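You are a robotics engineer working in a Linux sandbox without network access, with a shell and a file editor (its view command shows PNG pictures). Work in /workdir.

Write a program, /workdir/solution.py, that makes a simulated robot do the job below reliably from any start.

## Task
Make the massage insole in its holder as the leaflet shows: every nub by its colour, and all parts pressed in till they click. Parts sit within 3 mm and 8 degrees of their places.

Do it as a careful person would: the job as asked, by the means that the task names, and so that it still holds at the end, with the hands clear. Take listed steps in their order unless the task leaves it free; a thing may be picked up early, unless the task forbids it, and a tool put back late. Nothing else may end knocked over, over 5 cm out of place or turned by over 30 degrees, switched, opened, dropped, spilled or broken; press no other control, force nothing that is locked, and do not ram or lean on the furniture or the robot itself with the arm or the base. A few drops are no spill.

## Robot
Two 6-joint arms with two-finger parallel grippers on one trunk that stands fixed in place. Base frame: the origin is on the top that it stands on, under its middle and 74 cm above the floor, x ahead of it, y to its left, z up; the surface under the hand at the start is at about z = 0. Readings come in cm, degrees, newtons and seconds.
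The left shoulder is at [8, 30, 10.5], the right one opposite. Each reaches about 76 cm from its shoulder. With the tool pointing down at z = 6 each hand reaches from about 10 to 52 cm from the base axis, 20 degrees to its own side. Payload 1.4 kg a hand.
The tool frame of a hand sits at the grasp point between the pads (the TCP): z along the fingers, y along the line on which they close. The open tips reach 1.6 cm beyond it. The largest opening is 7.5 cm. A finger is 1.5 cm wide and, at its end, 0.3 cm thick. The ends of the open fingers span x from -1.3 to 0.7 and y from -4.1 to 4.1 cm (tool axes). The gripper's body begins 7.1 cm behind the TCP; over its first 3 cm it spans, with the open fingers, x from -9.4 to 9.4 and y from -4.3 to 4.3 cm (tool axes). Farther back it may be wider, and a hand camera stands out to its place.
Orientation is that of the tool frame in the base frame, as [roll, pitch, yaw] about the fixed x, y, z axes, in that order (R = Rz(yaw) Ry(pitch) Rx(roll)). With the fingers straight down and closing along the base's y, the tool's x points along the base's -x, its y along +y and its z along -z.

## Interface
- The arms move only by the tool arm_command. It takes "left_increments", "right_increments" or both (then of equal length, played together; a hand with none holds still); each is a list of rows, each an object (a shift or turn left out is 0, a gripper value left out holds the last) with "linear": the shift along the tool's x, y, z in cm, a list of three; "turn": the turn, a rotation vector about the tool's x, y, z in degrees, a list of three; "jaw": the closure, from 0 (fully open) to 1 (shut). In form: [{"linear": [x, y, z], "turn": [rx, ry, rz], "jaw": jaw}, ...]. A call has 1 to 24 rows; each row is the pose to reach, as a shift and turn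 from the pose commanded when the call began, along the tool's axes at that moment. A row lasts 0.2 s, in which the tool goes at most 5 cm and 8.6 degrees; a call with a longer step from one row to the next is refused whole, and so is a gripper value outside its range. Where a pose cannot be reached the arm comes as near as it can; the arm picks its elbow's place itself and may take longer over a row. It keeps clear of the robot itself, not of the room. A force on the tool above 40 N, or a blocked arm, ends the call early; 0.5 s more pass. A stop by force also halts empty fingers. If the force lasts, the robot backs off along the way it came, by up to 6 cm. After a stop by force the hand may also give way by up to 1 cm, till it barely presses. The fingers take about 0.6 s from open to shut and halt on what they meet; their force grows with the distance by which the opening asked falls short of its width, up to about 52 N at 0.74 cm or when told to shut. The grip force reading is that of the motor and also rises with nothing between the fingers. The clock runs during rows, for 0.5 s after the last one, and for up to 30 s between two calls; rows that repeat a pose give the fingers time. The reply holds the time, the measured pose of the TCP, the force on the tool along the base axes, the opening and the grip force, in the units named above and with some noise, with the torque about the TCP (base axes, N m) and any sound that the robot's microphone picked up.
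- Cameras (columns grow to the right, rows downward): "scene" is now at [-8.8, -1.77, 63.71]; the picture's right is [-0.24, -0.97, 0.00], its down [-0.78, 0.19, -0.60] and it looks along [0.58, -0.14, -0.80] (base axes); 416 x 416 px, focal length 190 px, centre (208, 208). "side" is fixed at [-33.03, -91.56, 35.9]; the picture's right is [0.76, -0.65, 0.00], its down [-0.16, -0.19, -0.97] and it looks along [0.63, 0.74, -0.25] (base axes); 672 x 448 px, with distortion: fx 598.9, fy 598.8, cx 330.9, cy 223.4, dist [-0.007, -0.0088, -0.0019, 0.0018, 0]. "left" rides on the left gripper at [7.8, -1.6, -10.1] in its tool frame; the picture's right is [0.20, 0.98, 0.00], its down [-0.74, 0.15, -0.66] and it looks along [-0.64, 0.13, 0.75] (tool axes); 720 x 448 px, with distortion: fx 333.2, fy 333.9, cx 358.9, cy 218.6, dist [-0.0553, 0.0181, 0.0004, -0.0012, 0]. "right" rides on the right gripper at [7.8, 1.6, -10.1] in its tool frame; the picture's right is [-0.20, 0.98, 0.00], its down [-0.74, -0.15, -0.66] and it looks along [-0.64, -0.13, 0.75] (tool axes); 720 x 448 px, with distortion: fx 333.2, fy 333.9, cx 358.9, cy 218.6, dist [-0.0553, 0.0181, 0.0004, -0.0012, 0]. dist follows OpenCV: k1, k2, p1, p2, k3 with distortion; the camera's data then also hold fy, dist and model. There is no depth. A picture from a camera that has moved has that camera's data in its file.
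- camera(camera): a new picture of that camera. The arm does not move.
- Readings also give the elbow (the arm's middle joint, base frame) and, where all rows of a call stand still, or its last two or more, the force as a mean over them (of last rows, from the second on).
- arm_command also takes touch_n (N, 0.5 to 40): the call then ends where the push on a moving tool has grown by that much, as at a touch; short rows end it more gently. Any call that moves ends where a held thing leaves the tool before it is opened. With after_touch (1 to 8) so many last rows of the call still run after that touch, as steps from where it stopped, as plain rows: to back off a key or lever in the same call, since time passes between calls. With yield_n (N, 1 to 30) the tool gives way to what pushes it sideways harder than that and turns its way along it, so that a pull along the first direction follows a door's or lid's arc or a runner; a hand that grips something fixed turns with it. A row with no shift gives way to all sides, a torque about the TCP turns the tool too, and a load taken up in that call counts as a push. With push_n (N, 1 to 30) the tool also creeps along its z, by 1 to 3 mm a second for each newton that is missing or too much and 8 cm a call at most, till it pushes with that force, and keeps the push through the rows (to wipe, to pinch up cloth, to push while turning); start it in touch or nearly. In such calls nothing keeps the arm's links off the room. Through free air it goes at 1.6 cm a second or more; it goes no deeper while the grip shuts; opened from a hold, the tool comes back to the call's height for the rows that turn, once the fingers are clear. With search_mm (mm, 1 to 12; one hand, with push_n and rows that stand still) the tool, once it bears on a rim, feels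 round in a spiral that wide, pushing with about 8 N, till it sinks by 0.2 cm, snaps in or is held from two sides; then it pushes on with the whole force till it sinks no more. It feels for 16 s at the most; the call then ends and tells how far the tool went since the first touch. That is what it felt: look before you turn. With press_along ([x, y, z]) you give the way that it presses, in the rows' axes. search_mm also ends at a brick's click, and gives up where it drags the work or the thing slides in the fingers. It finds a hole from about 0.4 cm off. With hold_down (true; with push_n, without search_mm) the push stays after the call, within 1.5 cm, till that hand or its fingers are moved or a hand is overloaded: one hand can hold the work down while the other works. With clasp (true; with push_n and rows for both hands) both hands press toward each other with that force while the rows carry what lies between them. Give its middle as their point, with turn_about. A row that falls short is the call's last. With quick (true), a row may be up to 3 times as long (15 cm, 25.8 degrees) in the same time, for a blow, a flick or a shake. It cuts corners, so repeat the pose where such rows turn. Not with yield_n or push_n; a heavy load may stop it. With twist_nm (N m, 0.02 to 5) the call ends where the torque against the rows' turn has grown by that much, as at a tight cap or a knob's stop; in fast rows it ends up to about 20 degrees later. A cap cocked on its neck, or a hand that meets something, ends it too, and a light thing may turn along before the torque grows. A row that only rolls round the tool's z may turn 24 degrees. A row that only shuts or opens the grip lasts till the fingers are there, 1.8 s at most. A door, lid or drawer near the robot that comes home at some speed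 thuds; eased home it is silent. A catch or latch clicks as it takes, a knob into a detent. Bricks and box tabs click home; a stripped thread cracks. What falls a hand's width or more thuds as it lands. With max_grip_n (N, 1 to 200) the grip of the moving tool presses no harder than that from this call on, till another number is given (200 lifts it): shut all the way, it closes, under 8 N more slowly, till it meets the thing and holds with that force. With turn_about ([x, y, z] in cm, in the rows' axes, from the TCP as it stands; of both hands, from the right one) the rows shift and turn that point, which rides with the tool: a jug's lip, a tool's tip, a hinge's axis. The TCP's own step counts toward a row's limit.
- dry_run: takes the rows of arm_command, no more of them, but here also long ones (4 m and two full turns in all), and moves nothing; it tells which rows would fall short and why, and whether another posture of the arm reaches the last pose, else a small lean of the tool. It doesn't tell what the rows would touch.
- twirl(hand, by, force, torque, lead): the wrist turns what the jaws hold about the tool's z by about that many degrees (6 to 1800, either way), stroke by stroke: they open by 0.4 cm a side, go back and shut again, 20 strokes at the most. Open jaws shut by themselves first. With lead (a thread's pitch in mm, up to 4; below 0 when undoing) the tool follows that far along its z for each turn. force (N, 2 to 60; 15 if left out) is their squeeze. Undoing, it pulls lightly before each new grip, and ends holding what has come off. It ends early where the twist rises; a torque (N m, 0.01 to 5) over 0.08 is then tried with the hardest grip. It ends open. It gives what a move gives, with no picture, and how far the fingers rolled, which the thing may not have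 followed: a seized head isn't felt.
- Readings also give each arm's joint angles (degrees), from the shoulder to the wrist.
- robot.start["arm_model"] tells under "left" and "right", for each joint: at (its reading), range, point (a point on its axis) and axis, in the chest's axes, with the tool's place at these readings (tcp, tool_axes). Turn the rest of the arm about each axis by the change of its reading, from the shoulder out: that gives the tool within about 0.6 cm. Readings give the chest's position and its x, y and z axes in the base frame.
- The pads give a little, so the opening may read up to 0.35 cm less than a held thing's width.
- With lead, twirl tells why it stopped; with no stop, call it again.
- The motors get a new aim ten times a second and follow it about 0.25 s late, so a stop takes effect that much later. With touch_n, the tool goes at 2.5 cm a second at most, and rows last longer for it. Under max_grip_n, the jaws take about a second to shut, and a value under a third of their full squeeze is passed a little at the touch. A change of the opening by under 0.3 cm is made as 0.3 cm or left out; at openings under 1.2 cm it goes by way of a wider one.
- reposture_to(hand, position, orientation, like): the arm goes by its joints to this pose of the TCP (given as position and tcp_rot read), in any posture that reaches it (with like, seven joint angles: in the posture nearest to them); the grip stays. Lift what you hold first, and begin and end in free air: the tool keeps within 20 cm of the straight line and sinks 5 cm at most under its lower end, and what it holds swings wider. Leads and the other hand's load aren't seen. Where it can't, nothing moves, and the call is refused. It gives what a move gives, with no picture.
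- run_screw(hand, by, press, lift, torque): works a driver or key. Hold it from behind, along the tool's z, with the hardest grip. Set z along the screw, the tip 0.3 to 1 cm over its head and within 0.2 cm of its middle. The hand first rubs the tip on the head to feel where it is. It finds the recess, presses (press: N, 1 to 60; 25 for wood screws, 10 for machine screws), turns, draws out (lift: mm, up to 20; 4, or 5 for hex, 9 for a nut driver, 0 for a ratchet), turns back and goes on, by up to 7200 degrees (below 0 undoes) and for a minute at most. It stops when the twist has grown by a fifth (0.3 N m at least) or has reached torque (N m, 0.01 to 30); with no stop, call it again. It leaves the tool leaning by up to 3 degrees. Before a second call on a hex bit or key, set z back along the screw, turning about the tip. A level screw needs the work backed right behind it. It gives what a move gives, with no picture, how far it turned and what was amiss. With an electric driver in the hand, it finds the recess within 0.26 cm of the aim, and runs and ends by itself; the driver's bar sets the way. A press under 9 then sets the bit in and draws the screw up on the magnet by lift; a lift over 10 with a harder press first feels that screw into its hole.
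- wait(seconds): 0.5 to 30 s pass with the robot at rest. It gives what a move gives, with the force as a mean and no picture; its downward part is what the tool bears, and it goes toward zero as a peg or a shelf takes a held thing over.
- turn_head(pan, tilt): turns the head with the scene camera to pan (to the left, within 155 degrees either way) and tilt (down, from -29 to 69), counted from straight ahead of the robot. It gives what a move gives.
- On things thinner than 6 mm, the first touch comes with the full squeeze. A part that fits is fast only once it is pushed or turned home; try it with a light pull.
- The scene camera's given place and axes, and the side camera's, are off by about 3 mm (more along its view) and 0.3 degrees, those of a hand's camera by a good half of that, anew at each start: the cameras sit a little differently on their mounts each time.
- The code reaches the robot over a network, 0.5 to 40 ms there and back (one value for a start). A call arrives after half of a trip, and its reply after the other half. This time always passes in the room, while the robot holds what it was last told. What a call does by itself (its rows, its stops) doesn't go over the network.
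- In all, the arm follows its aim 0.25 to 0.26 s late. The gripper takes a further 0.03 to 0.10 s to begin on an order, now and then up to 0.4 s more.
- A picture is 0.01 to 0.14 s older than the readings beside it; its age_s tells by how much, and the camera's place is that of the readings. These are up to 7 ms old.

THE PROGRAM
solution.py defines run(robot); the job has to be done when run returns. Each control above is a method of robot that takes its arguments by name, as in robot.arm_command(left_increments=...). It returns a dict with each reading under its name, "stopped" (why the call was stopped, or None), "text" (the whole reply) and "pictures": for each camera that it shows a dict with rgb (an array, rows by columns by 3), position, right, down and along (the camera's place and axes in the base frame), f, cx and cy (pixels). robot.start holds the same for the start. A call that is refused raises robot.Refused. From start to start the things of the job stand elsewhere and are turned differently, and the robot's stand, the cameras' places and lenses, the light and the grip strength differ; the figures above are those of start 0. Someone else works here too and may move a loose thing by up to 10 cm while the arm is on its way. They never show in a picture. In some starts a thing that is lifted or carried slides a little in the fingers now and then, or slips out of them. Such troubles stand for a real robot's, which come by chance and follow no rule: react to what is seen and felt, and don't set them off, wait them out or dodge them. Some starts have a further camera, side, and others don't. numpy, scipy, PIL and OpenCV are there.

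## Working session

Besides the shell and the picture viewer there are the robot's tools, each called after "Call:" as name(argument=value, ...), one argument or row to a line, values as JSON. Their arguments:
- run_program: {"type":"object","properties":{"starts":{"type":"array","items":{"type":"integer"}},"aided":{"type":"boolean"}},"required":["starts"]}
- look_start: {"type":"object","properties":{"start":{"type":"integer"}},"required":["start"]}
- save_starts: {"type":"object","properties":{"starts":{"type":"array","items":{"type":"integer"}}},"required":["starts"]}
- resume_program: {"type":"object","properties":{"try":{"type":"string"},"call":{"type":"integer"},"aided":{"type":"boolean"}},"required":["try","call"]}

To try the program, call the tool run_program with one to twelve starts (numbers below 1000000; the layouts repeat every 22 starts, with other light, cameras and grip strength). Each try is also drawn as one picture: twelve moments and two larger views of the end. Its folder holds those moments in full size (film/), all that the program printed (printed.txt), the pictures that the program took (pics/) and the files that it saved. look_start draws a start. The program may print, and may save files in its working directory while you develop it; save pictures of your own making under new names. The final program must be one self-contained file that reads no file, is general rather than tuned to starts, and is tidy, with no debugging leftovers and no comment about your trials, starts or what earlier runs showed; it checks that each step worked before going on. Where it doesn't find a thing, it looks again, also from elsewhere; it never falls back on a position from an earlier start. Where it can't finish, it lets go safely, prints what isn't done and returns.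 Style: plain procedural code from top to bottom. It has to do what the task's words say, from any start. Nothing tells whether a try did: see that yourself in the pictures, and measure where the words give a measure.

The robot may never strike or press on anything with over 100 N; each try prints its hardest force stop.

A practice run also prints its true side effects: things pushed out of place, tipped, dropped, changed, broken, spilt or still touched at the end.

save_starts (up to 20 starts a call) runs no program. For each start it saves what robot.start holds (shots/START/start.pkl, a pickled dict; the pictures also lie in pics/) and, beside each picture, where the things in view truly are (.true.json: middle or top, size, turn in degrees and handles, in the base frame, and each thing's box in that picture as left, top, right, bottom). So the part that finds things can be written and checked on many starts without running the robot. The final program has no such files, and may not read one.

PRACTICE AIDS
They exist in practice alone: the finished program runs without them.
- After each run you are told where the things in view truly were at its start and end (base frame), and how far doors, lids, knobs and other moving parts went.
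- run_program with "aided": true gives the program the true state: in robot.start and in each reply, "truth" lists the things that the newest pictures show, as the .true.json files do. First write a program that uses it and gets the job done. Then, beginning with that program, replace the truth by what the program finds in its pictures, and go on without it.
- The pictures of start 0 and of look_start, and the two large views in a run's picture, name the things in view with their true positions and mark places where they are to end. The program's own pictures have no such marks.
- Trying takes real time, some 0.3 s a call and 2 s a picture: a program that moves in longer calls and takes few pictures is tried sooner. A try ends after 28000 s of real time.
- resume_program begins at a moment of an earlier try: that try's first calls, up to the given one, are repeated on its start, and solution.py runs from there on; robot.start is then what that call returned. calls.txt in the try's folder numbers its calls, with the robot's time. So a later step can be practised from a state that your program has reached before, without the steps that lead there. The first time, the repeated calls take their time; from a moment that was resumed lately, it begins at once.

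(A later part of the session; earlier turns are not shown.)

```bash
cd /workdir/dev; ls -la; cat build.sh; cat tail.py; cat p0_head.py p1_geom.py
```

```text
total 20908
drwxr-xr-x 3 agent agent     4096 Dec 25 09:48 .
drwxr-xr-x 9 agent agent     4096 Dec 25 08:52 ..
-rw-r--r-- 1 agent agent      673 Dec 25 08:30 a3.py
-rw-r--r-- 1 agent agent     1679 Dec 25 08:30 a4.py
-rw-r--r-- 1 agent agent     1223 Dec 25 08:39 a5.py
-rw-r--r-- 1 agent agent     1473 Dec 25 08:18 aik.py
-rwxr-xr-x 1 agent agent      190 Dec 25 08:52 build.sh
-rw-r--r-- 1 agent agent     1297 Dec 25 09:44 c1.py
-rw-r--r-- 1 agent agent     1518 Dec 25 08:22 cam.py
-rw-r--r-- 1 agent agent      784 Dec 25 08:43 core.py
-rw-r--r-- 1 agent agent     1616 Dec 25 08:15 ex1.py
-rw-r--r-- 1 agent agent     2118 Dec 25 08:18 ex2.py
-rw-r--r-- 1 agent agent     1402 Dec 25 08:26 ex3.py
-rw-r--r-- 1 agent agent     3726 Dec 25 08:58 ex4.py
-rw-r--r-- 1 agent agent     6791 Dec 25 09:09 ex5.py
-rw-r--r-- 1 agent agent     2080 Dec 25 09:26 ex6.py
-rw-r--r-- 1 agent agent     1289 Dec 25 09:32 ex7.py
-rw-r--r-- 1 agent agent      930 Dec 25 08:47 f1.py
-rw-r--r-- 1 agent agent      606 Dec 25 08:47 f2.py
-rw-r--r-- 1 agent agent     1365 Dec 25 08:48 f3.py
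-rw-r--r-- 1 agent agent     1653 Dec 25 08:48 f4.py
-rw-r--r-- 1 agent agent     3802 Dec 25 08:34 fit0.py
-rw-r--r-- 1 agent agent   347049 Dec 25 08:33 fits.pkl
-rw-r--r-- 1 agent agent 17493440 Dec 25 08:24 footba.pkl
-rw-r--r-- 1 agent agent  3276928 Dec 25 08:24 footmean.npy
-rw-r--r-- 1 agent agent     1130 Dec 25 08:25 footmodel.npz
-rw-r--r-- 1 agent agent     1673 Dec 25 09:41 h1.py
-rw-r--r-- 1 agent agent     2650 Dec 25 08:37 k2.py
-rw-r--r-- 1 agent agent      564 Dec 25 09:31 k3.py
-rw-r--r-- 1 agent agent      319 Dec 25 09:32 k4.py
-rw-r--r-- 1 agent agent     1759 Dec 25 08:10 kin.py
-rw-r--r-- 1 agent agent     1310 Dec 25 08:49 l1.py
-rw-r--r-- 1 agent agent      847 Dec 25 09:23 l2.py
-rw-r--r-- 1 agent agent     1623 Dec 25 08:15 lib0.py
-rw-r--r-- 1 agent agent      350 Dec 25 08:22 m1.py
-rw-r--r-- 1 agent agent     3257 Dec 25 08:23 m2.py
-rw-r--r-- 1 agent agent     2505 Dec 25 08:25 m3.py
-rw-r--r-- 1 agent agent     1322 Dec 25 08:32 m4.py
-rw-r--r-- 1 agent agent     2969 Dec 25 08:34 m5.py
-rw-r--r-- 1 agent agent     2973 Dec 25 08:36 m6.py
-rw-r--r-- 1 agent agent    12761 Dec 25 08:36 model2.pkl
-rw-r--r-- 1 agent agent    13212 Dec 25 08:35 models.pkl
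-rw-r--r-- 1 agent agent      926 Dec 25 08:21 mont.py
-rw-r--r-- 1 agent agent     1998 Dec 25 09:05 n1.py
-rw-r--r-- 1 agent agent     2268 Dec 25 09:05 n2.py
-rw-r--r-- 1 agent agent     2422 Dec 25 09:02 o1.py
drwxr-xr-x 2 agent agent     4096 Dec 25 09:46 old
-rw-r--r-- 1 agent agent     2933 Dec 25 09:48 p0_head.py
-rw-r--r-- 1 agent agent     3371 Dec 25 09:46 p1_geom.py
-rw-r--r-- 1 agent agent    14572 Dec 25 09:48 p2_vision.py
-rw-r--r-- 1 agent agent    10045 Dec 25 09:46 p3_arm.py
-rw-r--r-- 1 agent agent     3630 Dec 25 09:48 p4_things.py
-rw-r--r-- 1 agent agent    12734 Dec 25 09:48 p5_steps.py
-rw-r--r-- 1 agent agent      749 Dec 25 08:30 plot.py
-rw-r--r-- 1 agent agent      434 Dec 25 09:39 s1.py
-rw-r--r-- 1 agent agent     1514 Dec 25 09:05 show.py
-rw-r--r-- 1 agent agent      617 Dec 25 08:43 t1.py
-rw-r--r-- 1 agent agent     2223 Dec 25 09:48 tail.py
#!/bin/bash
# build.sh [extra files...]: the parts, then the extra files
cd /workdir/dev; cat p[0-9]_*.py "$@" > ../solution.py; python3 -m py_compile ../solution.py && wc -l ../solution.py


# ================================================================ development logging
import pickle as _pickle, time as _time
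np.set_printoptions(linewidth=200, precision=2, suppress=True)
_log = open('log.txt', 'w', buffering=1)
_count = [0]
def say(*a):
    print(*a, file=_log)
_send, _fit, _look, _learn = send, fit, look, learn
_calls = [0]
def send(arm, aims, jaw=None, **options):
    r = _send(arm, aims, jaw, **options)
    t = r['text']
    extra = [l for l in t.split('\n') if not l.startswith(('left_', 'right_', 'chest', 'head', 'time', 'truth', 'left joints allow', 'right joints allow'))]
    say('  send t=%.1f' % r['time'], arm.name, len(aims), jaw if jaw is None else round(jaw, 2), options or '', 'at', hand(arm)[:3, 3], 'slack', arm.aim - arm.joints, 'F', r[arm.name + '_contact_force'], 'gap', arm.gap, r[arm.name + '_finger_force'], r['stopped'] or '', ' | '.join(extra)[:400])
    return r
def look(arm):
    v = _look(arm)
    _count[0] += 1
    v.index = _count[0]
    _pickle.dump(dict(rgb=v.rgb.astype(np.uint8), camera=v.camera, clear=np.packbits(v.clear), focal=v.focal, centre=v.centre, dist=v.dist, hand=hand(arm), gap=arm.gap, name=arm.name, joints=arm.joints, offsets=arm.offsets), open('v%03d.pkl' % v.index, 'wb'))
    say('LOOK', v.index, arm.name)
    return v
def fit(view, shape, guess, spread, kind, *a, **k):
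    r = _fit(view, shape, guess, spread, kind, *a, **k)
    say('  fit', getattr(view, 'index', '-'), kind, 'n', r.count, 'share %.2f' % r.share, 'at', r.pose[:3, 3], 'yaw %.1f slant %.1f' % (yaw_of(r.pose), slant_of(r.pose)), 'moved', difference(r.pose, guess), 'sd', np.sqrt(np.diag(r.covariance)))
    if hasattr(view, 'index'):
        c = np.vstack(shape(apply(np.linalg.inv(r.pose), view.camera[:3, 3])))
        px = project(view, apply(r.pose, c[:, :3]))
        _pickle.dump(px[in_sight(view, px)], open('v%03d.fits' % view.index, 'ab'))
    return r
def learn(arm, found, z):
    p = _learn(arm, found, z)
    say('  learn', arm.name, arm.offsets, 'left over z %.2f slant %.2f' % (p[2, 3] - z, slant_of(p)))
    return p
_run = run
def run(robot):
    try:
        _run(robot)
    except Exception:
        import traceback; say(traceback.format_exc()); raise
"""Assemble the massage insole in its holder, in the order of the leaflet.

Lengths are in cm and angles in degrees. A pose is a 4 x 4 matrix in the base frame.
"""
from contextlib import suppress
from copy import copy
from types import SimpleNamespace

import cv2
import numpy as np
from scipy.interpolate import CubicSpline
from scipy.ndimage import gaussian_filter1d
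from scipy.spatial.transform import Rotation

# The footbed, in its own frame: x toward the toes, z = 0 on its upper face.
OUTLINE = [(12.65, 0.53), (12.15, 2.09), (10.99, 3.26), (9.25, 4.07), (7.41, 4.56), (5.45, 4.59), (3.25, 4.21),
           (0.98, 3.74), (-1.05, 3.46), (-2.94, 3.47), (-5.05, 3.8), (-7.33, 4.2), (-9.6, 4.18), (-11.53, 3.23),
           (-12.64, 1.35), (-12.13, -0.54), (-10.6, -1.8), (-8.5, -2.31), (-6.11, -2.5), (-4.02, -2.82),
           (-2.01, -3.32), (0.49, -3.99), (2.61, -4.43), (4.2, -4.61), (5.96, -4.59), (8.37, -4.08),
           (10.7, -2.87), (12.28, -1.23)]
HEEL_HOLE, ARCH_SLOT = (-9.88, 1.02), (-2.47, 0.11)
NUB_HOLES = [(-6.38, 0.78), (1.84, -0.19), (7.86, 0.11), (10.68, 1.77), (4.85, -0.16), (7.57, 3.11), (4.14, -3.11),
             (4.36, 2.81), (7.35, -2.92), (10.46, -1.25)]
FOOTBED_THICKNESS = 0.8
WAIST, WAIST_YAW = (-4.6, 0.5), -10.4

# The nub board, and profiles of (radius, height) with 0 where a part rests.
SOCKETS = [(x, y) for y in (6, 0, -6) for x in (-6, 0, 6)] + [(12, 6)]
SOCKET = [(0.75, -0.9), (0.75, 0.0)]
NUB = [(0.6, 0.0), (0.6, 0.74), (0.58, 0.86), (0.52, 0.98), (0.42, 1.08), (0.3, 1.16), (0.16, 1.2), (0.0, 1.22)]
HEEL = [(2.01, 0.0), (2.01, 0.48), (1.98, 0.62), (1.9, 0.75), (1.77, 0.86), (1.6, 0.92), (1.4, 0.95)]
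ARCH = [(1.31, 0.0), (1.31, 0.6), (1.27, 0.73), (1.15, 0.85), (0.95, 0.95), (0.7, 1.03), (0.0, 1.15)]
ARCH_STRETCH, STEM = 1.83, 0.7

# Colours as log(red / blue), log(green / blue).
COLOURS = {'black': (0.0, 0.0), 'blue': (-1.0, -0.45), 'yellow': (1.3, 1.1), 'orange': (1.25, 0.7),
           'green': (-0.2, 0.56)}

# Heights above the table.
HOLDER_TOP, RAIL_TOP, SOCKET_TOP, BOARD_TOP = 2.0, 1.7, 1.8, 1.0

# The arms.
SIDES = {'left': 1, 'right': -1}
UPPER_ARM, FOREARM, WRIST, ELBOW_STRAIGHT = 26.4, 25.22, 7.48, 13.76
TCP_FROM_WRIST = np.array([4.4, 0.0, 16.5])
JOINT_LOW = np.array([-140, -85, 15, -87, 5, -115])
JOINT_HIGH = np.array([140, 115, 170, 87, 175, 115])

LAG = np.array([0.28, 0.45, 0.62, 0.48, 0.45, 0.38])
STIFFNESS = np.array([1.4, 1.4, 1.4, 0.175, 0.175, 0.175])

# The left hand's camera (its right, down and along as columns) and the open fingers' outline, in the tool frame.
CAMERA_PLACE = (7.77, -1.62, -10.1)
CAMERA_AXES = [[0.203, -0.7383, -0.6432], [0.9792, 0.1531, 0.1333], [0.0, -0.6569, 0.754]]
FINGER = [(0.31, 6.41, -4.55), (0.78, 4.42, -1.4), (0.73, 3.96, 1.39), (0.53, 3.76, 1.55), (-0.55, 3.7, 1.38),
          (-4.42, 3.83, -3.44)]
FINGER_ROOT = [(1.4, 6.0, -6.8), (1.6, 3.75, -6.0), (-4.6, 3.75, -6.0)]
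FINGER_CORNER = (0.62, 0.0, 1.58)

# ---------------------------------------------------------------- poses and kinematics

def pose(place=(0, 0, 0), turn=(0, 0, 0)):
    result = np.eye(4)
    result[:3, :3] = cv2.Rodrigues(np.radians(np.asarray(turn, float)))[0]
    result[:3, 3] = place
    return result


def flat(x, y, z, yaw):
    return pose((x, y, z), (0, 0, yaw))


def apply(frame, points):
    return np.asarray(points, float) @ frame[:3, :3].T + frame[:3, 3]


def nudged(frame, change):
    """The frame shifted by change[:3] and turned about its own origin by change[3:], in base axes."""
    result = pose(frame[:3, 3] + change[:3], change[3:])
    result[:3, :3] = result[:3, :3] @ frame[:3, :3]
    return result


def raised(frame, height):
    return pose((0, 0, height)) @ frame


def difference(goal, start):
    """The change that nudges start onto goal."""
    turn = Rotation.from_matrix(goal[:3, :3] @ start[:3, :3].T).as_rotvec(degrees=True)
    return np.r_[goal[:3, 3] - start[:3, 3], turn]


def yaw_of(frame):
    return np.degrees(np.arctan2(frame[1, 0], frame[0, 0]))


def slant_of(frame):
    return np.degrees(np.arccos(np.clip(frame[2, 2], -1, 1)))


def levelled(frame):
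    return flat(*frame[:3, 3], yaw_of(frame))


def hand_pose(point, yaw, tilt, tool_point=(0, 0, 0)):
    """Fingers down, then tilted forward; the given point of the tool lies at point."""
    return flat(*point, yaw) @ pose(turn=(0, 180 - tilt, 0)) @ pose(-np.asarray(tool_point, float))


def forward(side, joints):
    links = [((6, 30 * side, 10.5), (0, 0, -side), 0), ((2, 0, 0), (0, 1, 0), 0),
             ((0, 0, UPPER_ARM), (0, 1, 0), -ELBOW_STRAIGHT), ((0, 0, FOREARM), (0, 1, 0), ELBOW_STRAIGHT),
             ((0, 0, WRIST), (-side, 0, 0), -90), ((0, 0, 0), (0, 0, -side), 0)]
    frame = np.eye(4)
    for (place, axis, zero), angle in zip(links, joints):
        frame = frame @ pose(place, np.multiply(axis, angle + zero))
    return frame @ pose(TCP_FROM_WRIST)


def inverse(side, tool):
    """Joint angles for a tool pose, elbow up. Out of reach, the elbow comes out straight."""
    wrist = apply(tool, -TCP_FROM_WRIST) - (6, 30 * side, 10.5)
    swing = np.arctan2(wrist[1], wrist[0])
    outward, sideways = np.array([np.cos(swing), np.sin(swing), 0]), np.array([-np.sin(swing), np.cos(swing), 0])
    tool_x, tool_z = tool[:3, 0], tool[:3, 2]
    pitch = np.arctan2(tool_z @ outward, -tool_z[2])
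    out, up = wrist @ outward - 2 - WRIST * np.sin(pitch), wrist[2] + WRIST * np.cos(pitch)
    bend = np.arccos(np.clip((out ** 2 + up ** 2 - UPPER_ARM ** 2 - FOREARM ** 2) / (2 * UPPER_ARM * FOREARM), -1, 1))
    lean = np.arctan2(out, up) - np.arctan2(FOREARM * np.sin(bend), UPPER_ARM + FOREARM * np.cos(bend))
    ahead = outward * np.cos(pitch) + (0, 0, np.sin(pitch))
    roll = np.arctan2(np.cross(ahead, tool_x) @ tool_z, -ahead @ tool_x)
    angles = [-side * swing, lean, bend, np.pi - pitch - lean - bend, side * np.arcsin(tool_z @ sideways), side * roll]
    return np.degrees(angles) + (0, 0, ELBOW_STRAIGHT, -ELBOW_STRAIGHT, 90, 0)


def jacobian(side, joints, point=(0, 0, 0)):
    """How a point of the tool shifts and turns for each degree of each joint."""
    frames = [forward(side, joints + 0.01 * unit) @ pose(point) for unit in np.vstack([np.zeros(6), np.eye(6)])]
    return np.array([difference(frame, frames[0]) / 0.01 for frame in frames[1:]]).T
```

```bash
cd /workdir/dev; cat p2_vision.py
```

```text
# ---------------------------------------------------------------- pictures

def make_view(picture, camera=None):
    """A picture with its lens and the pose of its camera (by default the pose given with it)."""
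    if camera is None:
        camera = pose(picture['position'])
        axes = np.array([picture['right'], picture['down'], picture['along']]).T
        camera[:3, :3] = Rotation.from_matrix(axes).as_matrix()
    rgb = np.asarray(picture['rgb'], np.float32)
    return SimpleNamespace(rgb=rgb, grey=rgb.mean(2), soft=cv2.GaussianBlur(np.log(rgb + 10), (0, 0), 1.0),
                           camera=camera, clear=np.ones(rgb.shape[:2], np.uint8),
                           focal=np.array([picture['f'], picture.get('fy', picture['f'])]),
                           centre=np.array([picture['cx'], picture['cy']]),
                           dist=np.array(picture.get('dist', np.zeros(5)), float))


def project(view, points):
    local = (points - view.camera[:3, 3]) @ view.camera[:3, :3]
    depth = np.maximum(local[..., 2], 0.5 * np.hypot(local[..., 0], local[..., 1]) + 1e-6)
    x, y = local[..., 0] / depth, local[..., 1] / depth
    k1, k2, p1, p2, k3 = view.dist
    r2 = x * x + y * y
    gain = 1 + r2 * (k1 + r2 * (k2 + r2 * k3))
    bent = [x * gain + 2 * p1 * x * y + p2 * (r2 + 2 * x * x), y * gain + p1 * (r2 + 2 * y * y) + 2 * p2 * x * y]
    return np.stack(bent, -1) * view.focal + view.centre


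def on_level(view, pixel, z):
    """Where the ray through a pixel meets the level z."""
    normalised = np.reshape((np.asarray(pixel, float) - view.centre) / view.focal, (1, 1, 2))
    ray = view.camera[:3, :3] @ np.r_[cv2.undistortPoints(normalised, np.eye(3), view.dist).ravel(), 1]
    return view.camera[:3, 3] + ray * (z - view.camera[2, 3]) / min(ray[2], -0.01)


def sample(image, pixels):
    return cv2.remap(image, pixels.astype(np.float32), None, cv2.INTER_LINEAR, borderMode=cv2.BORDER_REPLICATE)


def in_sight(view, pixels, margin=3):
    height, width = view.clear.shape
    inside = np.all((pixels >= margin) & (pixels < (width - margin, height - margin)), axis=-1)
    columns, rows = np.moveaxis(np.clip(pixels, 0, (width - 1, height - 1)).astype(int), -1, 0)
    return inside & (view.clear[rows, columns] > 0)


def from_above(view, image, centre, radius, z, density):
    """The image laid out on the level z round centre (columns along x, rows along y), and where it is valid."""
    steps = np.arange(-int(radius * density), int(radius * density) + 1) / density
    x, y = np.meshgrid(centre[0] + steps, centre[1] + steps)
    pixels = project(view, np.dstack([x, y, np.full_like(x, z)]))
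    return sample(image, pixels), in_sight(view, pixels)


# ---------------------------------------------------------------- shapes
# A contour is an array of rows (point, direction along it), with the thing on its left as seen by the camera.

def footbed_outline(count):
    spline = CubicSpline(np.arange(len(OUTLINE) + 1), OUTLINE + OUTLINE[:1], bc_type='periodic')
    steps = np.arange(count) * len(OUTLINE) / count
    along = spline(steps, 1)
    return np.c_[spline(steps), 0 * steps, along / np.linalg.norm(along, axis=1, keepdims=True), 0 * steps]


def hole_rim(centre, radius, count, half_length=0.0):
    angles = (np.arange(count) + 0.5) * 2 * np.pi / count
    x = centre[0] + radius * np.cos(angles) + half_length * np.sign(np.cos(angles))
    return np.c_[x, centre[1] + radius * np.sin(angles), 0 * x, np.sin(angles), -np.cos(angles), 0 * x]


def footbed_contour(filled=()):
    rims = {HEEL_HOLE: hole_rim(HEEL_HOLE, 0.62, 16), ARCH_SLOT: hole_rim(ARCH_SLOT, 0.42, 20, 1.1)}
    rims.update({hole: hole_rim(hole, 0.31, 10) for hole in NUB_HOLES})
    return [footbed_outline(168)] + [rim for hole, rim in rims.items() if hole not in filled]


def turned(profile, stretch=1.0):
    """Points on a body turned from a profile of (radius, height) and stretched along x."""
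    radius, height = np.transpose(profile)
    angle = np.linspace(0, 2 * np.pi, 36, endpoint=False)[:, None]
    return np.stack([stretch * radius * np.cos(angle), radius * np.sin(angle), height + 0 * angle], -1).reshape(-1, 3)


def silhouette(body, eye, count):
    """The contour of a convex body as seen from eye, which is given in the body's frame."""
    ahead = (body.mean(0) - eye) / np.linalg.norm(body.mean(0) - eye)
    right = np.cross(ahead, np.eye(3)[np.argmin(np.abs(ahead))])
    seen = (body - eye) @ np.c_[right, np.cross(ahead, right)] / ((body - eye) @ ahead)[:, None]
    hull = cv2.convexHull(np.float32(seen * 1000), clockwise=True, returnPoints=False).ravel()
    hull = np.r_[hull, hull[0]]
    lengths = np.r_[0, np.cumsum(np.linalg.norm(np.diff(seen[hull], axis=0), axis=1))]

    def around(shares):
        return np.array([np.interp(shares % 1 * lengths[-1], lengths, column) for column in body[hull].T]).T

    shares = np.arange(count) / count
    along = around(shares + 0.01) - around(shares - 0.01)
    along -= np.outer(along @ ahead, ahead)
    return np.c_[around(shares), along / np.linalg.norm(along, axis=1, keepdims=True)]


def board_contour(eye, occupied):
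    """The sockets' feet and the nubs in them. The board's frame lies on the sockets' tops."""
    contours = []
    for socket in SOCKETS:
        shift = np.r_[socket, 0, 0, 0, 0]
        foot = silhouette(turned(SOCKET), eye - shift[:3], 24)
        top = silhouette(turned(NUB), eye - shift[:3], 24) if socket in occupied else hole_rim((0, 0), 0.33, 10)
        contours.append(np.vstack([foot[foot[:, 2] < -0.2], top]) + shift)
    return contours


# ---------------------------------------------------------------- finding and fitting

def find_edges(view, points, ahead, kind, reach):
    """Across a contour, look for the edge within reach pixels: its offset and contrast at each point."""
    pixels = project(view, points)
    along = project(view, ahead) - pixels
    along /= np.linalg.norm(along, axis=1, keepdims=True) + 1e-9
    across = along[:, ::-1] * (-1, 1)
    steps = np.arange(-reach - 4, reach + 4.1, 0.5)
    lines = pixels[:, None] + across[:, None] * steps[:, None]
    profiles = sum(sample(view.rgb, lines + k * along[:, None]) for k in (-1, 0, 1)) / 3
    profiles /= profiles.mean(2).max(1)[:, None, None] + 10
    if kind == 'line':
        response = -12 * gaussian_filter1d(profiles.mean(2), 3, order=2, axis=1)
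    else:
        slope = 4 * gaussian_filter1d(profiles, 2, order=1, axis=1)
        response = {'bright': -slope.mean(2), 'dark': slope.mean(2), 'any': np.sqrt(np.mean(slope ** 2, 2))}[kind]
    before, here, after = response[:, :-2], response[:, 1:-1], response[:, 2:]
    peaks = (here >= before) & (here > after) & (np.abs(steps[1:-1]) <= reach)
    best = np.arange(len(pixels)), np.argmax(peaks * here * np.exp(-0.5 * (steps[1:-1] / reach) ** 2), axis=1)
    between = 0.25 * (before - after)[best] / np.minimum((before - 2 * here + after)[best], -1e-6)
    return pixels, across, steps[1:-1][best[1]] + between.clip(-0.5, 0.5), (here * peaks)[best]


def slide(view, pixels, across, kind, reach):
    """Shift a contour as a whole, by up to reach pixels, to where it lies best on edges. Gives shift and score."""
    shifts = np.stack(np.meshgrid(*[np.arange(-reach, reach + 1)] * 2), -1).reshape(-1, 1, 2)
    rise = sample(view.soft, pixels + shifts + 1.5 * across) - sample(view.soft, pixels + shifts - 1.5 * across)
    response = {'bright': -rise.mean(2), 'dark': rise.mean(2), 'any': np.sqrt(np.mean(rise ** 2, 2))}[kind]
    scores = np.tanh(response / 0.25).mean(1)
    best = np.argmax(scores * (1 - 0.15 * np.sum(shifts[:, 0] ** 2, 1) / reach ** 2))
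    return shifts[best, 0], scores[best]


def fit(view, shape, guess, spread, kind, reaches=(12, 8, 5, 3, 2, 2), slides=0):
    """Lay a shape onto the picture's edges, starting from a guessed pose that is good to spread (shifts, turns).

    shape(eye) gives a list of contours. In the first rounds (slides) each of them is matched as a whole.
    The result has the pose, its covariance, and the number and share of the visible points that lie on an edge.
    """
    change, stiffness = np.zeros(6), np.diag(1 / np.square(spread))
    result = SimpleNamespace(pose=guess, covariance=np.linalg.inv(stiffness), count=0, share=0.0)
    for turn, reach in enumerate(reaches):
        frame = nudged(guess, change)
        contours = shape(apply(np.linalg.inv(frame), view.camera[:3, 3]))
        rows = np.vstack([np.c_[contour, np.full(len(contour), index)] for index, contour in enumerate(contours)])
        rows = rows[in_sight(view, project(view, apply(frame, rows[:, :3])))]
        if len(rows) < 6:
            return result
        points, ahead = rows[:, :3], rows[:, :3] + 0.05 * rows[:, 3:6]
        pixels, across, offsets, contrast = find_edges(view, apply(frame, points), apply(frame, ahead), kind, reach)
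        for index in np.unique(rows[:, 6]) if turn < slides else []:
            part = rows[:, 6] == index
            shift, score = slide(view, pixels[part], across[part], kind, reach)
            offsets[part], contrast[part] = across[part] @ shift, score * 0.15 * part.sum() / len(contours[int(index)])
        moved = [project(view, apply(nudged(guess, change + 0.01 * unit), points)) for unit in np.eye(6)]
        slopes = np.sum((np.array(moved) - pixels) * across, axis=2).T / 0.01
        trust = np.clip((contrast - 0.02) / 0.08, 0, 1) / (0.25 * reach) ** 2
        step = np.zeros(6)
        for _ in range(6):
            weights = trust / (1 + ((offsets - slopes @ step) / (0.3 * reach + 0.1)) ** 2) ** 2
            information = (slopes.T * weights) @ slopes + stiffness
            step = np.linalg.solve(information, (slopes.T * weights) @ offsets - stiffness @ change)
        change += step
    matched = (np.abs(offsets - slopes @ step) < 1.0) & (contrast > 0.03)
    return SimpleNamespace(pose=nudged(guess, change), covariance=np.linalg.inv(information),
                           count=int(matched.sum()), share=matched.mean())


def best_placement(maps, marks, centre, radius, z, yaws, density):
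    """Slide and turn a set of marks over score maps. marks(yaw) gives rows (x, y, index of the map)."""
    size, span = maps[0].shape[0], 2 * int(radius * density) + 1
    corner, best = (size - span) // 2, (-np.inf, None)
    for yaw in yaws:
        rows = marks(yaw)
        total = np.zeros((span, span), np.float32)
        for x, y, index in rows:
            row, column = corner + int(round(y * density)), corner + int(round(x * density))
            total += maps[int(index)][row:row + span, column:column + span]
        _, score, _, place = cv2.minMaxLoc(total)
        if score / len(rows) > best[0]:
            best = score / len(rows), flat(*(centre[:2] + (np.array(place) - span // 2) / density), z, yaw)
    return best


def find_outline(view, kind, centre, radius, z, yaws):
    """Search for the footbed's outline: a bright shape, or the holder's white line. Gives a score and a pose."""
    density = 3 if radius > 15 else 5
    image, valid = from_above(view, np.log(view.grey + 10), centre, radius + 14, z, 2 * density)
    image = cv2.GaussianBlur(image, (0, 0), 1.2)
    valid = cv2.erode(valid.astype(np.uint8), np.ones((9, 9)))

    def shifted(angle, distance):
        shift = np.float32([[1, 0, -np.cos(angle) * distance], [0, 1, -np.sin(angle) * distance]])
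        return cv2.warpAffine(image, shift, image.shape[::-1], borderMode=cv2.BORDER_REPLICATE)

    maps = []
    for angle in np.arange(16) * np.pi / 8:
        outside, inside = shifted(angle, 4), shifted(angle, -4)
        score = (inside - outside) / 0.4 if kind == 'bright' else (image - np.maximum(inside, outside)) / 0.12
        score = cv2.dilate(np.clip(score, 0, 1) * valid, np.ones((3, 3)))
        maps.append(cv2.GaussianBlur(np.where(valid, score, 0.25).astype(np.float32), (0, 0), 1.0)[::2, ::2].copy())
    outline = footbed_outline(56)

    def marks(yaw):
        outward = np.degrees(np.arctan2(outline[:, 4], outline[:, 3])) - 90 + yaw
        return np.c_[apply(flat(0, 0, 0, yaw), outline[:, :3])[:, :2], np.round(outward / 22.5) % 16]

    return best_placement(maps, marks, centre, radius, z, yaws, density)


def find_board(view, centre, radius, z, yaws):
    """Search for the grid of nubs and sockets, as spots that stand out. Gives a score and a pose."""
    density = 4
    image, valid = from_above(view, np.log(view.rgb + 10), centre, radius + 15, z + 0.4, density)
    ground = cv2.medianBlur(np.uint8(image * 45), 15) / np.float32(45)
    spots = np.linalg.norm(cv2.GaussianBlur(image - ground, (0, 0), 1.2), axis=2)
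    around = cv2.dilate(spots, np.uint8(np.abs(np.hypot(*np.mgrid[-11:12, -11:12]) - 10) < 1))
    score = cv2.GaussianBlur(cv2.dilate(np.clip((spots - around) / 0.3, 0, 1), np.ones((3, 3))), (0, 0), 1.0)
    score = np.where(valid, score, 0.25).astype(np.float32)
    sockets = np.c_[SOCKETS, np.zeros(len(SOCKETS))]
    return best_placement([score], lambda yaw: apply(flat(0, 0, 0, yaw), sockets), centre, radius, z, yaws, density)


def chroma(image):
    """Colours free of brightness, from a picture of logarithms."""
    return image[..., :2] - image[..., 2:]


def colour_of(view, frame):
    """The colour of the nub that stands at a pose."""
    spots = project(view, apply(frame, turned([(0.15, 0.7), (0.3, 0.7)])))
    seen = np.median(chroma(sample(view.soft, spots[None]))[0], axis=0)
    return min(('black', 'blue', 'yellow'), key=lambda colour: np.linalg.norm(seen - COLOURS[colour]))


def find_pad(view, colour, half_size, centre, radius, z, yaws):
    """Search for a patch of a pad's colour and size. Gives a score and a pose."""
    density, area, best = 4, np.pi * half_size[0] * half_size[1], (0.0, flat(*centre[:2], z, 0))
    image, valid = from_above(view, view.soft, centre, radius + 4, z + 0.5, density)
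    like = valid & (np.linalg.norm(chroma(image) - COLOURS[colour], axis=2) < 0.35)
    for outline in cv2.findContours(np.uint8(like), cv2.RETR_EXTERNAL, cv2.CHAIN_APPROX_NONE)[0]:
        moments = cv2.moments(outline)
        score = min(moments['m00'] / density ** 2 / area, 1.3 * area * density ** 2 / max(moments['m00'], 1))
        if score > best[0]:
            place = (np.array([moments['m10'], moments['m01']]) / moments['m00'] - len(image) // 2) / density
            yaw = np.degrees(np.arctan2(2 * moments['mu11'], moments['mu20'] - moments['mu02'])) / 2
            best = score, flat(*(centre[:2] + place), z, yaw if half_size[0] > half_size[1] else np.mean(yaws))
    return best
```

```bash
cd /workdir/dev; cat p3_arm.py p4_things.py
```

```text
# ---------------------------------------------------------------- the arms
# The joints trail their command by LAG, and truly stand off their readings by offsets that are learnt from pictures.

class Trouble(Exception):
    """A step can't be done."""


def read(arm, reply):
    tool = pose(reply[arm.name + '_position'])
    tool[:3, :3] = Rotation.from_euler('xyz', reply[arm.name + '_tcp_rot'], degrees=True).as_matrix()
    arm.joints, arm.gap, arm.reply = inverse(arm.side, tool), reply[arm.name + '_finger_gap'], reply
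    arm.clicked |= any(line.startswith('heard') and ('snap' in line or 'click' in line)
                       for line in reply['text'].splitlines())


def make_arm(robot, name):
    side = SIDES[name]
    mount = pose(np.multiply(CAMERA_PLACE, (1, side, 1)))
    mount[:3, :3] = Rotation.from_matrix(np.multiply(CAMERA_AXES, [[side, 1, 1], [1, side, side], [side, 1, 1]])).as_matrix()
    arm = SimpleNamespace(robot=robot, name=name, side=side, mount=mount, offsets=np.zeros(6), synced=False,
                          clicked=False, covariance=np.diag(np.square([0.2, 1.5, 1.5, 2.5, 2.0, 3.0])))
    read(arm, robot.start)
    arm.aim, arm.home = arm.joints, raised(hand(arm), 2)
    return arm


def hand(arm):
    """The true pose of the tool, as far as it is known."""
    return forward(arm.side, arm.joints + arm.offsets)


def margin(arm, frame):
    """How far from its end the most strained joint stays at a pose."""
    joints = inverse(arm.side, frame) - arm.offsets
    return min(np.min(joints - JOINT_LOW), np.min(JOINT_HIGH - joints))


def bearing(arm, point):
    return np.degrees(np.arctan2(point[1] - 30 * arm.side, point[0] - 6))


def within_reach(arm, frame):
    """The pose, with the fingers leant away from the arm's base as far as it takes to reach it."""
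    angle = np.radians(bearing(arm, frame[:3, 3]))
    leant = [nudged(frame, lean * np.array([0, 0, 0, np.sin(angle), -np.cos(angle), 0])) for lean in range(0, 40, 2)]
    return max(leant, key=lambda option: min(margin(arm, option), 2))


def viewpoint(arm, target, distance, yaw=None):
    """A pose from which the hand's camera sees the target above the fingertips."""
    yaw = bearing(arm, target) if yaw is None else yaw
    options = [hand_pose(target, yaw, tilt, apply(arm.mount, (0, -0.3 * distance, 0.95 * distance)))
               for tilt in range(-10, 41, 5)]
    return max(options, key=lambda option: min(margin(arm, option), 3))


def lag(joints):
    return LAG + (0, np.clip((joints[1] - 30) / 100, 0, 0.4), 0, 0, 0, 0)


def send(arm, aims, jaw=None, **options):
    """Command the sets of joint angles in turn, with rows between them where they lie far apart."""
    steps = []
    for first, last in zip([arm.aim] + aims, aims):
        change = difference(forward(arm.side, last), forward(arm.side, first))
        count = int(max(np.linalg.norm(change[:3]) / 4.6, np.linalg.norm(change[3:]) / 8)) + 1
        steps += list(np.linspace(first, last, count + 1)[1:])
    for first in range(0, len(steps), 24):
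        back, rows = np.linalg.inv(forward(arm.side, arm.aim)), []
        for arm.aim in steps[first:first + 24]:
            step = difference(back @ forward(arm.side, arm.aim), np.eye(4))
            rows.append({'linear': step[:3].tolist(), 'turn': step[3:].tolist()} | ({} if jaw is None else {'jaw': jaw}))
        reply = arm.robot.arm_command(**{arm.name + '_increments': rows}, **options)
        read(arm, reply)
        if reply['stopped'] or 'out of reach' in reply['text']:
            arm.aim, arm.synced = arm.joints, False
            break
    return reply


def path(arm, start, goal, pace):
    """Poses from start to goal that swing round the arm's base, at most pace apart."""
    base = pose((6, 30 * arm.side, 0))
    first, last = (complex(*(frame - base)[:2, 3]) for frame in (start, goal))
    swing = np.degrees(np.angle(last / first))

    def swung(share):
        return base @ flat(0, 0, 0, swing * share) @ np.linalg.inv(base)

    change = difference(swung(-1) @ goal, start)
    length = np.hypot(np.linalg.norm(change[:3]), np.radians(swing) * max(abs(first), abs(last)))
    turn = np.linalg.norm(change[3:] + (0, 0, swing))
    count = int(max(length / pace, turn / 5.5)) + 1
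    shares = np.arange(1, count + 1) / count
    if count > 2:
        shares = np.r_[shares[:-1], 1 - 0.35 / count, 1]
    return [swung(share) @ nudged(start, change * share) for share in shares]


def drive(arm, goal, jaw=None, pace=3.2, **options):
    """Go to a pose, each joint's command leading it by its lag."""
    joints, slack, aims = arm.joints, arm.aim - arm.joints, []
    for frame in path(arm, hand(arm), goal, pace):
        if margin(arm, frame) < 0:
            frame = within_reach(arm, frame)
        wanted = inverse(arm.side, frame) - arm.offsets
        slack = np.clip(slack + 6 * (wanted - joints), -lag(wanted), lag(wanted))
        joints = wanted
        aims.append(wanted + slack)
    return send(arm, aims, jaw, **options)


def synchronise(arm):
    """A stop leaves the commanded pose unknown. In free air, command a known one."""
    if not arm.synced:
        aim = forward(arm.side, arm.aim)
        orientation = Rotation.from_matrix(aim[:3, :3]).as_euler('xyz', degrees=True)
        with suppress(arm.robot.Refused):
            read(arm, arm.robot.reposture_to(hand=arm.name, position=aim[:3, 3].tolist(),
                                             orientation=orientation.tolist(),
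                                             like=arm.reply[arm.name + '_joint angles']))
            arm.synced = True


def travel(arm, goal, jaw=None, height=8.0):
    """Rise, cross over the work, and come down to a pose in free air. Tells whether nothing stopped the arm."""
    here = hand(arm)
    far = np.linalg.norm(difference(goal, here)[:2]) > 1.5
    stops = [raised(frame, height - frame[2, 3]) for frame in (here, goal) if far and frame[2, 3] < height - 1]
    for stop in stops + [goal]:
        if drive(arm, stop, jaw if stop is goal else None)['stopped']:
            return False
        if hand(arm)[2, 3] > height - 1.5:
            synchronise(arm)
    return True


def lower(arm, goal, point, tolerance):
    """Come down to a pose, anew till a point of the tool lies within tolerance of its place, along the tool's axes."""
    bias = np.zeros(3)
    for _ in range(4):
        drive(arm, pose(bias) @ goal, pace=0.8)
        miss = apply(goal, point) - apply(hand(arm), point)
        if np.all(np.abs(apply(np.linalg.inv(levelled(goal)), goal[:3, 3] + miss)) < tolerance):
            return True
        bias += 0.6 * miss
        drive(arm, raised(goal, 1.5))
    return False


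def steer(arm, step):
    """Turn joints by small steps. Those of the wrist stick and slip, so they always come in from the same side."""
    slack = np.clip(arm.aim - arm.joints, 0.5 * LAG, 1.6 * LAG)
    aim = np.where(step == 0, arm.aim, arm.joints + step + slack)
    run_up = np.where(step == 0, 0, [0, 0, 0, 1, 1, 1])
    return send(arm, [arm.aim + (aim - arm.aim) * share - run_up * back
                      for share, back in ((0.3, 2.0), (0.6, 2.0), (0.85, 0.8), (1.0, 0.0))])


def press(arm, point, force):
    """Push a point of the tool straight down, and ease off again."""
    torques = -force * np.degrees(jacobian(arm.side, arm.joints + arm.offsets, point)[2]) / 100
    send(arm, [arm.aim + share * torques / STIFFNESS for share in np.r_[np.linspace(0.15, 1, 7), 1, 1]])
    send(arm, list(np.linspace(arm.aim, arm.joints, 4)[1:]))


def jaw_for(gap):
    return float(np.clip(1 - gap / 7.5, 0, 1))


def set_jaw(arm, gap, **options):
    return send(arm, [arm.aim], jaw_for(gap), **options)


def finger_contour():
    rows = []
    for side in (1, -1):
        corners = np.multiply(FINGER, (1, side, 1))[::side]
        for first, last, count in zip(corners, corners[1:], [12, 12, 3, 4, 20][::side]):
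            along = (last - first) / np.linalg.norm(last - first)
            rows += [np.r_[first + (last - first) * (k + 0.5) / count, along] for k in range(count)]
    return np.array(rows)


def calibrate_camera(arm):
    """Find how the camera sits on the hand from the outline of the wide open fingers."""
    view, contour = make_view(arm.robot.camera(camera=arm.name)['pictures'][arm.name], arm.mount), finger_contour()
    found = fit(view, lambda eye: [contour], np.eye(4), [0.2] * 6, 'dark', (12, 8, 5, 3, 2, 2))
    if found.share > 0.65:
        arm.mount = np.linalg.inv(found.pose) @ arm.mount
    return found.share > 0.65


def hide(view, points, margin=4):
    """Mark the part of the picture that a convex thing covers."""
    hull = cv2.convexHull(project(view, points).astype(np.int32))
    cv2.fillConvexPoly(view.clear, hull, 0)
    cv2.polylines(view.clear, [hull], True, 0, 2 * margin)


def look(arm):
    view = make_view(arm.robot.camera(camera=arm.name)['pictures'][arm.name], hand(arm) @ arm.mount)
    finger = np.array(FINGER + FINGER_ROOT) - (0, (7.5 - arm.gap) / 2, 0)
    for side in (1, -1):
        hide(view, apply(hand(arm), finger * (1, side, 1)))
    view.clear[335:, 80:640] = 0
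    return view


def learn(arm, found, z):
    """Learn the joint offsets from a thing that lies level at height z. Gives its pose as then seen."""
    local = np.linalg.inv(hand(arm)) @ found.pose

    def misfit(offsets):
        frame = forward(arm.side, arm.joints + offsets) @ local
        return np.r_[frame[2, 3] - z, np.degrees([-frame[1, 2], frame[0, 2]])]

    slopes = np.array([misfit(arm.offsets + 0.01 * unit) - misfit(arm.offsets) for unit in np.eye(6)]).T / 0.01
    arm.covariance = arm.covariance + np.eye(6) * 0.05 ** 2
    noise = 0.12 ** 2 * slopes @ slopes.T + 4 * found.covariance[2:5, 2:5] + np.diag([0.03, 0.1, 0.1]) ** 2
    gain = arm.covariance @ slopes.T @ np.linalg.inv(slopes @ arm.covariance @ slopes.T + noise)
    arm.offsets = arm.offsets - gain @ misfit(arm.offsets)
    arm.covariance = arm.covariance - gain @ slopes @ arm.covariance
    return hand(arm) @ local


# ---------------------------------------------------------------- keeping track of things
# Each arm remembers where it saw a thing, and from which joint angles, so that its own errors cancel.

def make_thing(name, z, shape, kind, search, least, slides=0):
    return SimpleNamespace(name=name, z=z, shape=shape, kind=kind, search=search, least=least, slides=slides,
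                           rough=None, seen={})


def make_pad(name, colour, body):
    half_size = body[:, :2].max(0)
    thing = make_thing(name, SOCKET_TOP, lambda eye: [silhouette(body, eye, 60)], 'any',
                       lambda view, *area: find_pad(view, colour, half_size, *area), 30)
    return thing


def where(arm, thing):
    if arm.name not in thing.seen:
        return thing.rough
    joints, local = thing.seen[arm.name]
    return forward(arm.side, joints + arm.offsets) @ local


def sight(work, arm, thing, view):
    """Find a thing in a picture: where it was, else round about. Tells whether it was found."""
    last = where(arm, thing)
    for radius, turn in ((0, 0), (4, 8), (18, 40))[arm.name not in thing.seen:]:
        guess, spread, reaches = last, [0.5, 0.5, 0.5, 1, 1, 1], (16, 8, 5, 3, 2, 2)
        if radius:
            guess = thing.search(view, last[:2, 3], radius, thing.z, yaw_of(last) + np.arange(-turn, turn + 1, 2))[1]
            spread, reaches = [1, 1, 1, 3, 3, 3], (22, 14, 10, 6, 4, 2, 2)
        masked = copy(view)
        masked.clear = view.clear.copy()
        for part in work.parts if thing is work.bed else []:
            if part.state == 'in':
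                hide(masked, apply(guess @ part.seat, part.body), 6)
        found = fit(masked, thing.shape, guess, spread, thing.kind, reaches, thing.slides)
        if found.share > 0.75 and found.count > thing.least and slant_of(found.pose) < 10:
            if np.linalg.norm(difference(found.pose, last)[:2]) > 3:
                thing.seen = {}
            thing.seen[arm.name] = arm.joints, np.linalg.inv(hand(arm)) @ found.pose
            thing.rough = flat(*learn(arm, found, thing.z)[:2, 3], thing.z, yaw_of(where(arm, thing)))
            return True
    return False


def survey(work, things):
    """Search the whole table for things with the head's camera."""
    view = make_view(work.robot.camera(camera='scene')['pictures']['scene'])
    for thing in things:
        score, place = thing.search(view, np.array([28.0, 0.0]), 48, thing.z, np.arange(-42, 43, 3))
        say('survey', thing.name, '%.2f' % score, place[:3, 3], '%.0f' % yaw_of(place))  #DBG
        thing.rough, thing.seen = place if score > 0.04 else thing.rough, {}


def bring(work, arm, goal, jaw=None, height=8.0):
    """Park the other arm and travel to a pose."""
    for other in work.arms:
        if other is not arm and np.linalg.norm(difference(other.home, hand(other))[:3]) > 3:
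            travel(other, other.home, height=11)
    if not (travel(arm, goal, jaw, height) or travel(arm, goal, jaw, height + 3)):
        raise Trouble(f'the {arm.name} arm is blocked')


def locate(work, arm, thing):
    """Look for a thing from above, from more than one side, and with the head's camera if that fails."""
    for attempt, (distance, turn) in enumerate(((27, 0), (36, 30), (30, 0), (36, -30))):
        if attempt == 2:
            travel(arm, arm.home, height=11)
            survey(work, [thing])
        target = thing.rough[:3, 3]
        bring(work, arm, viewpoint(arm, target, distance, bearing(arm, target) + turn), height=11)
        if sight(work, arm, thing, look(arm)):
            return
    raise Trouble(f'the {thing.name} is not to be found')
```

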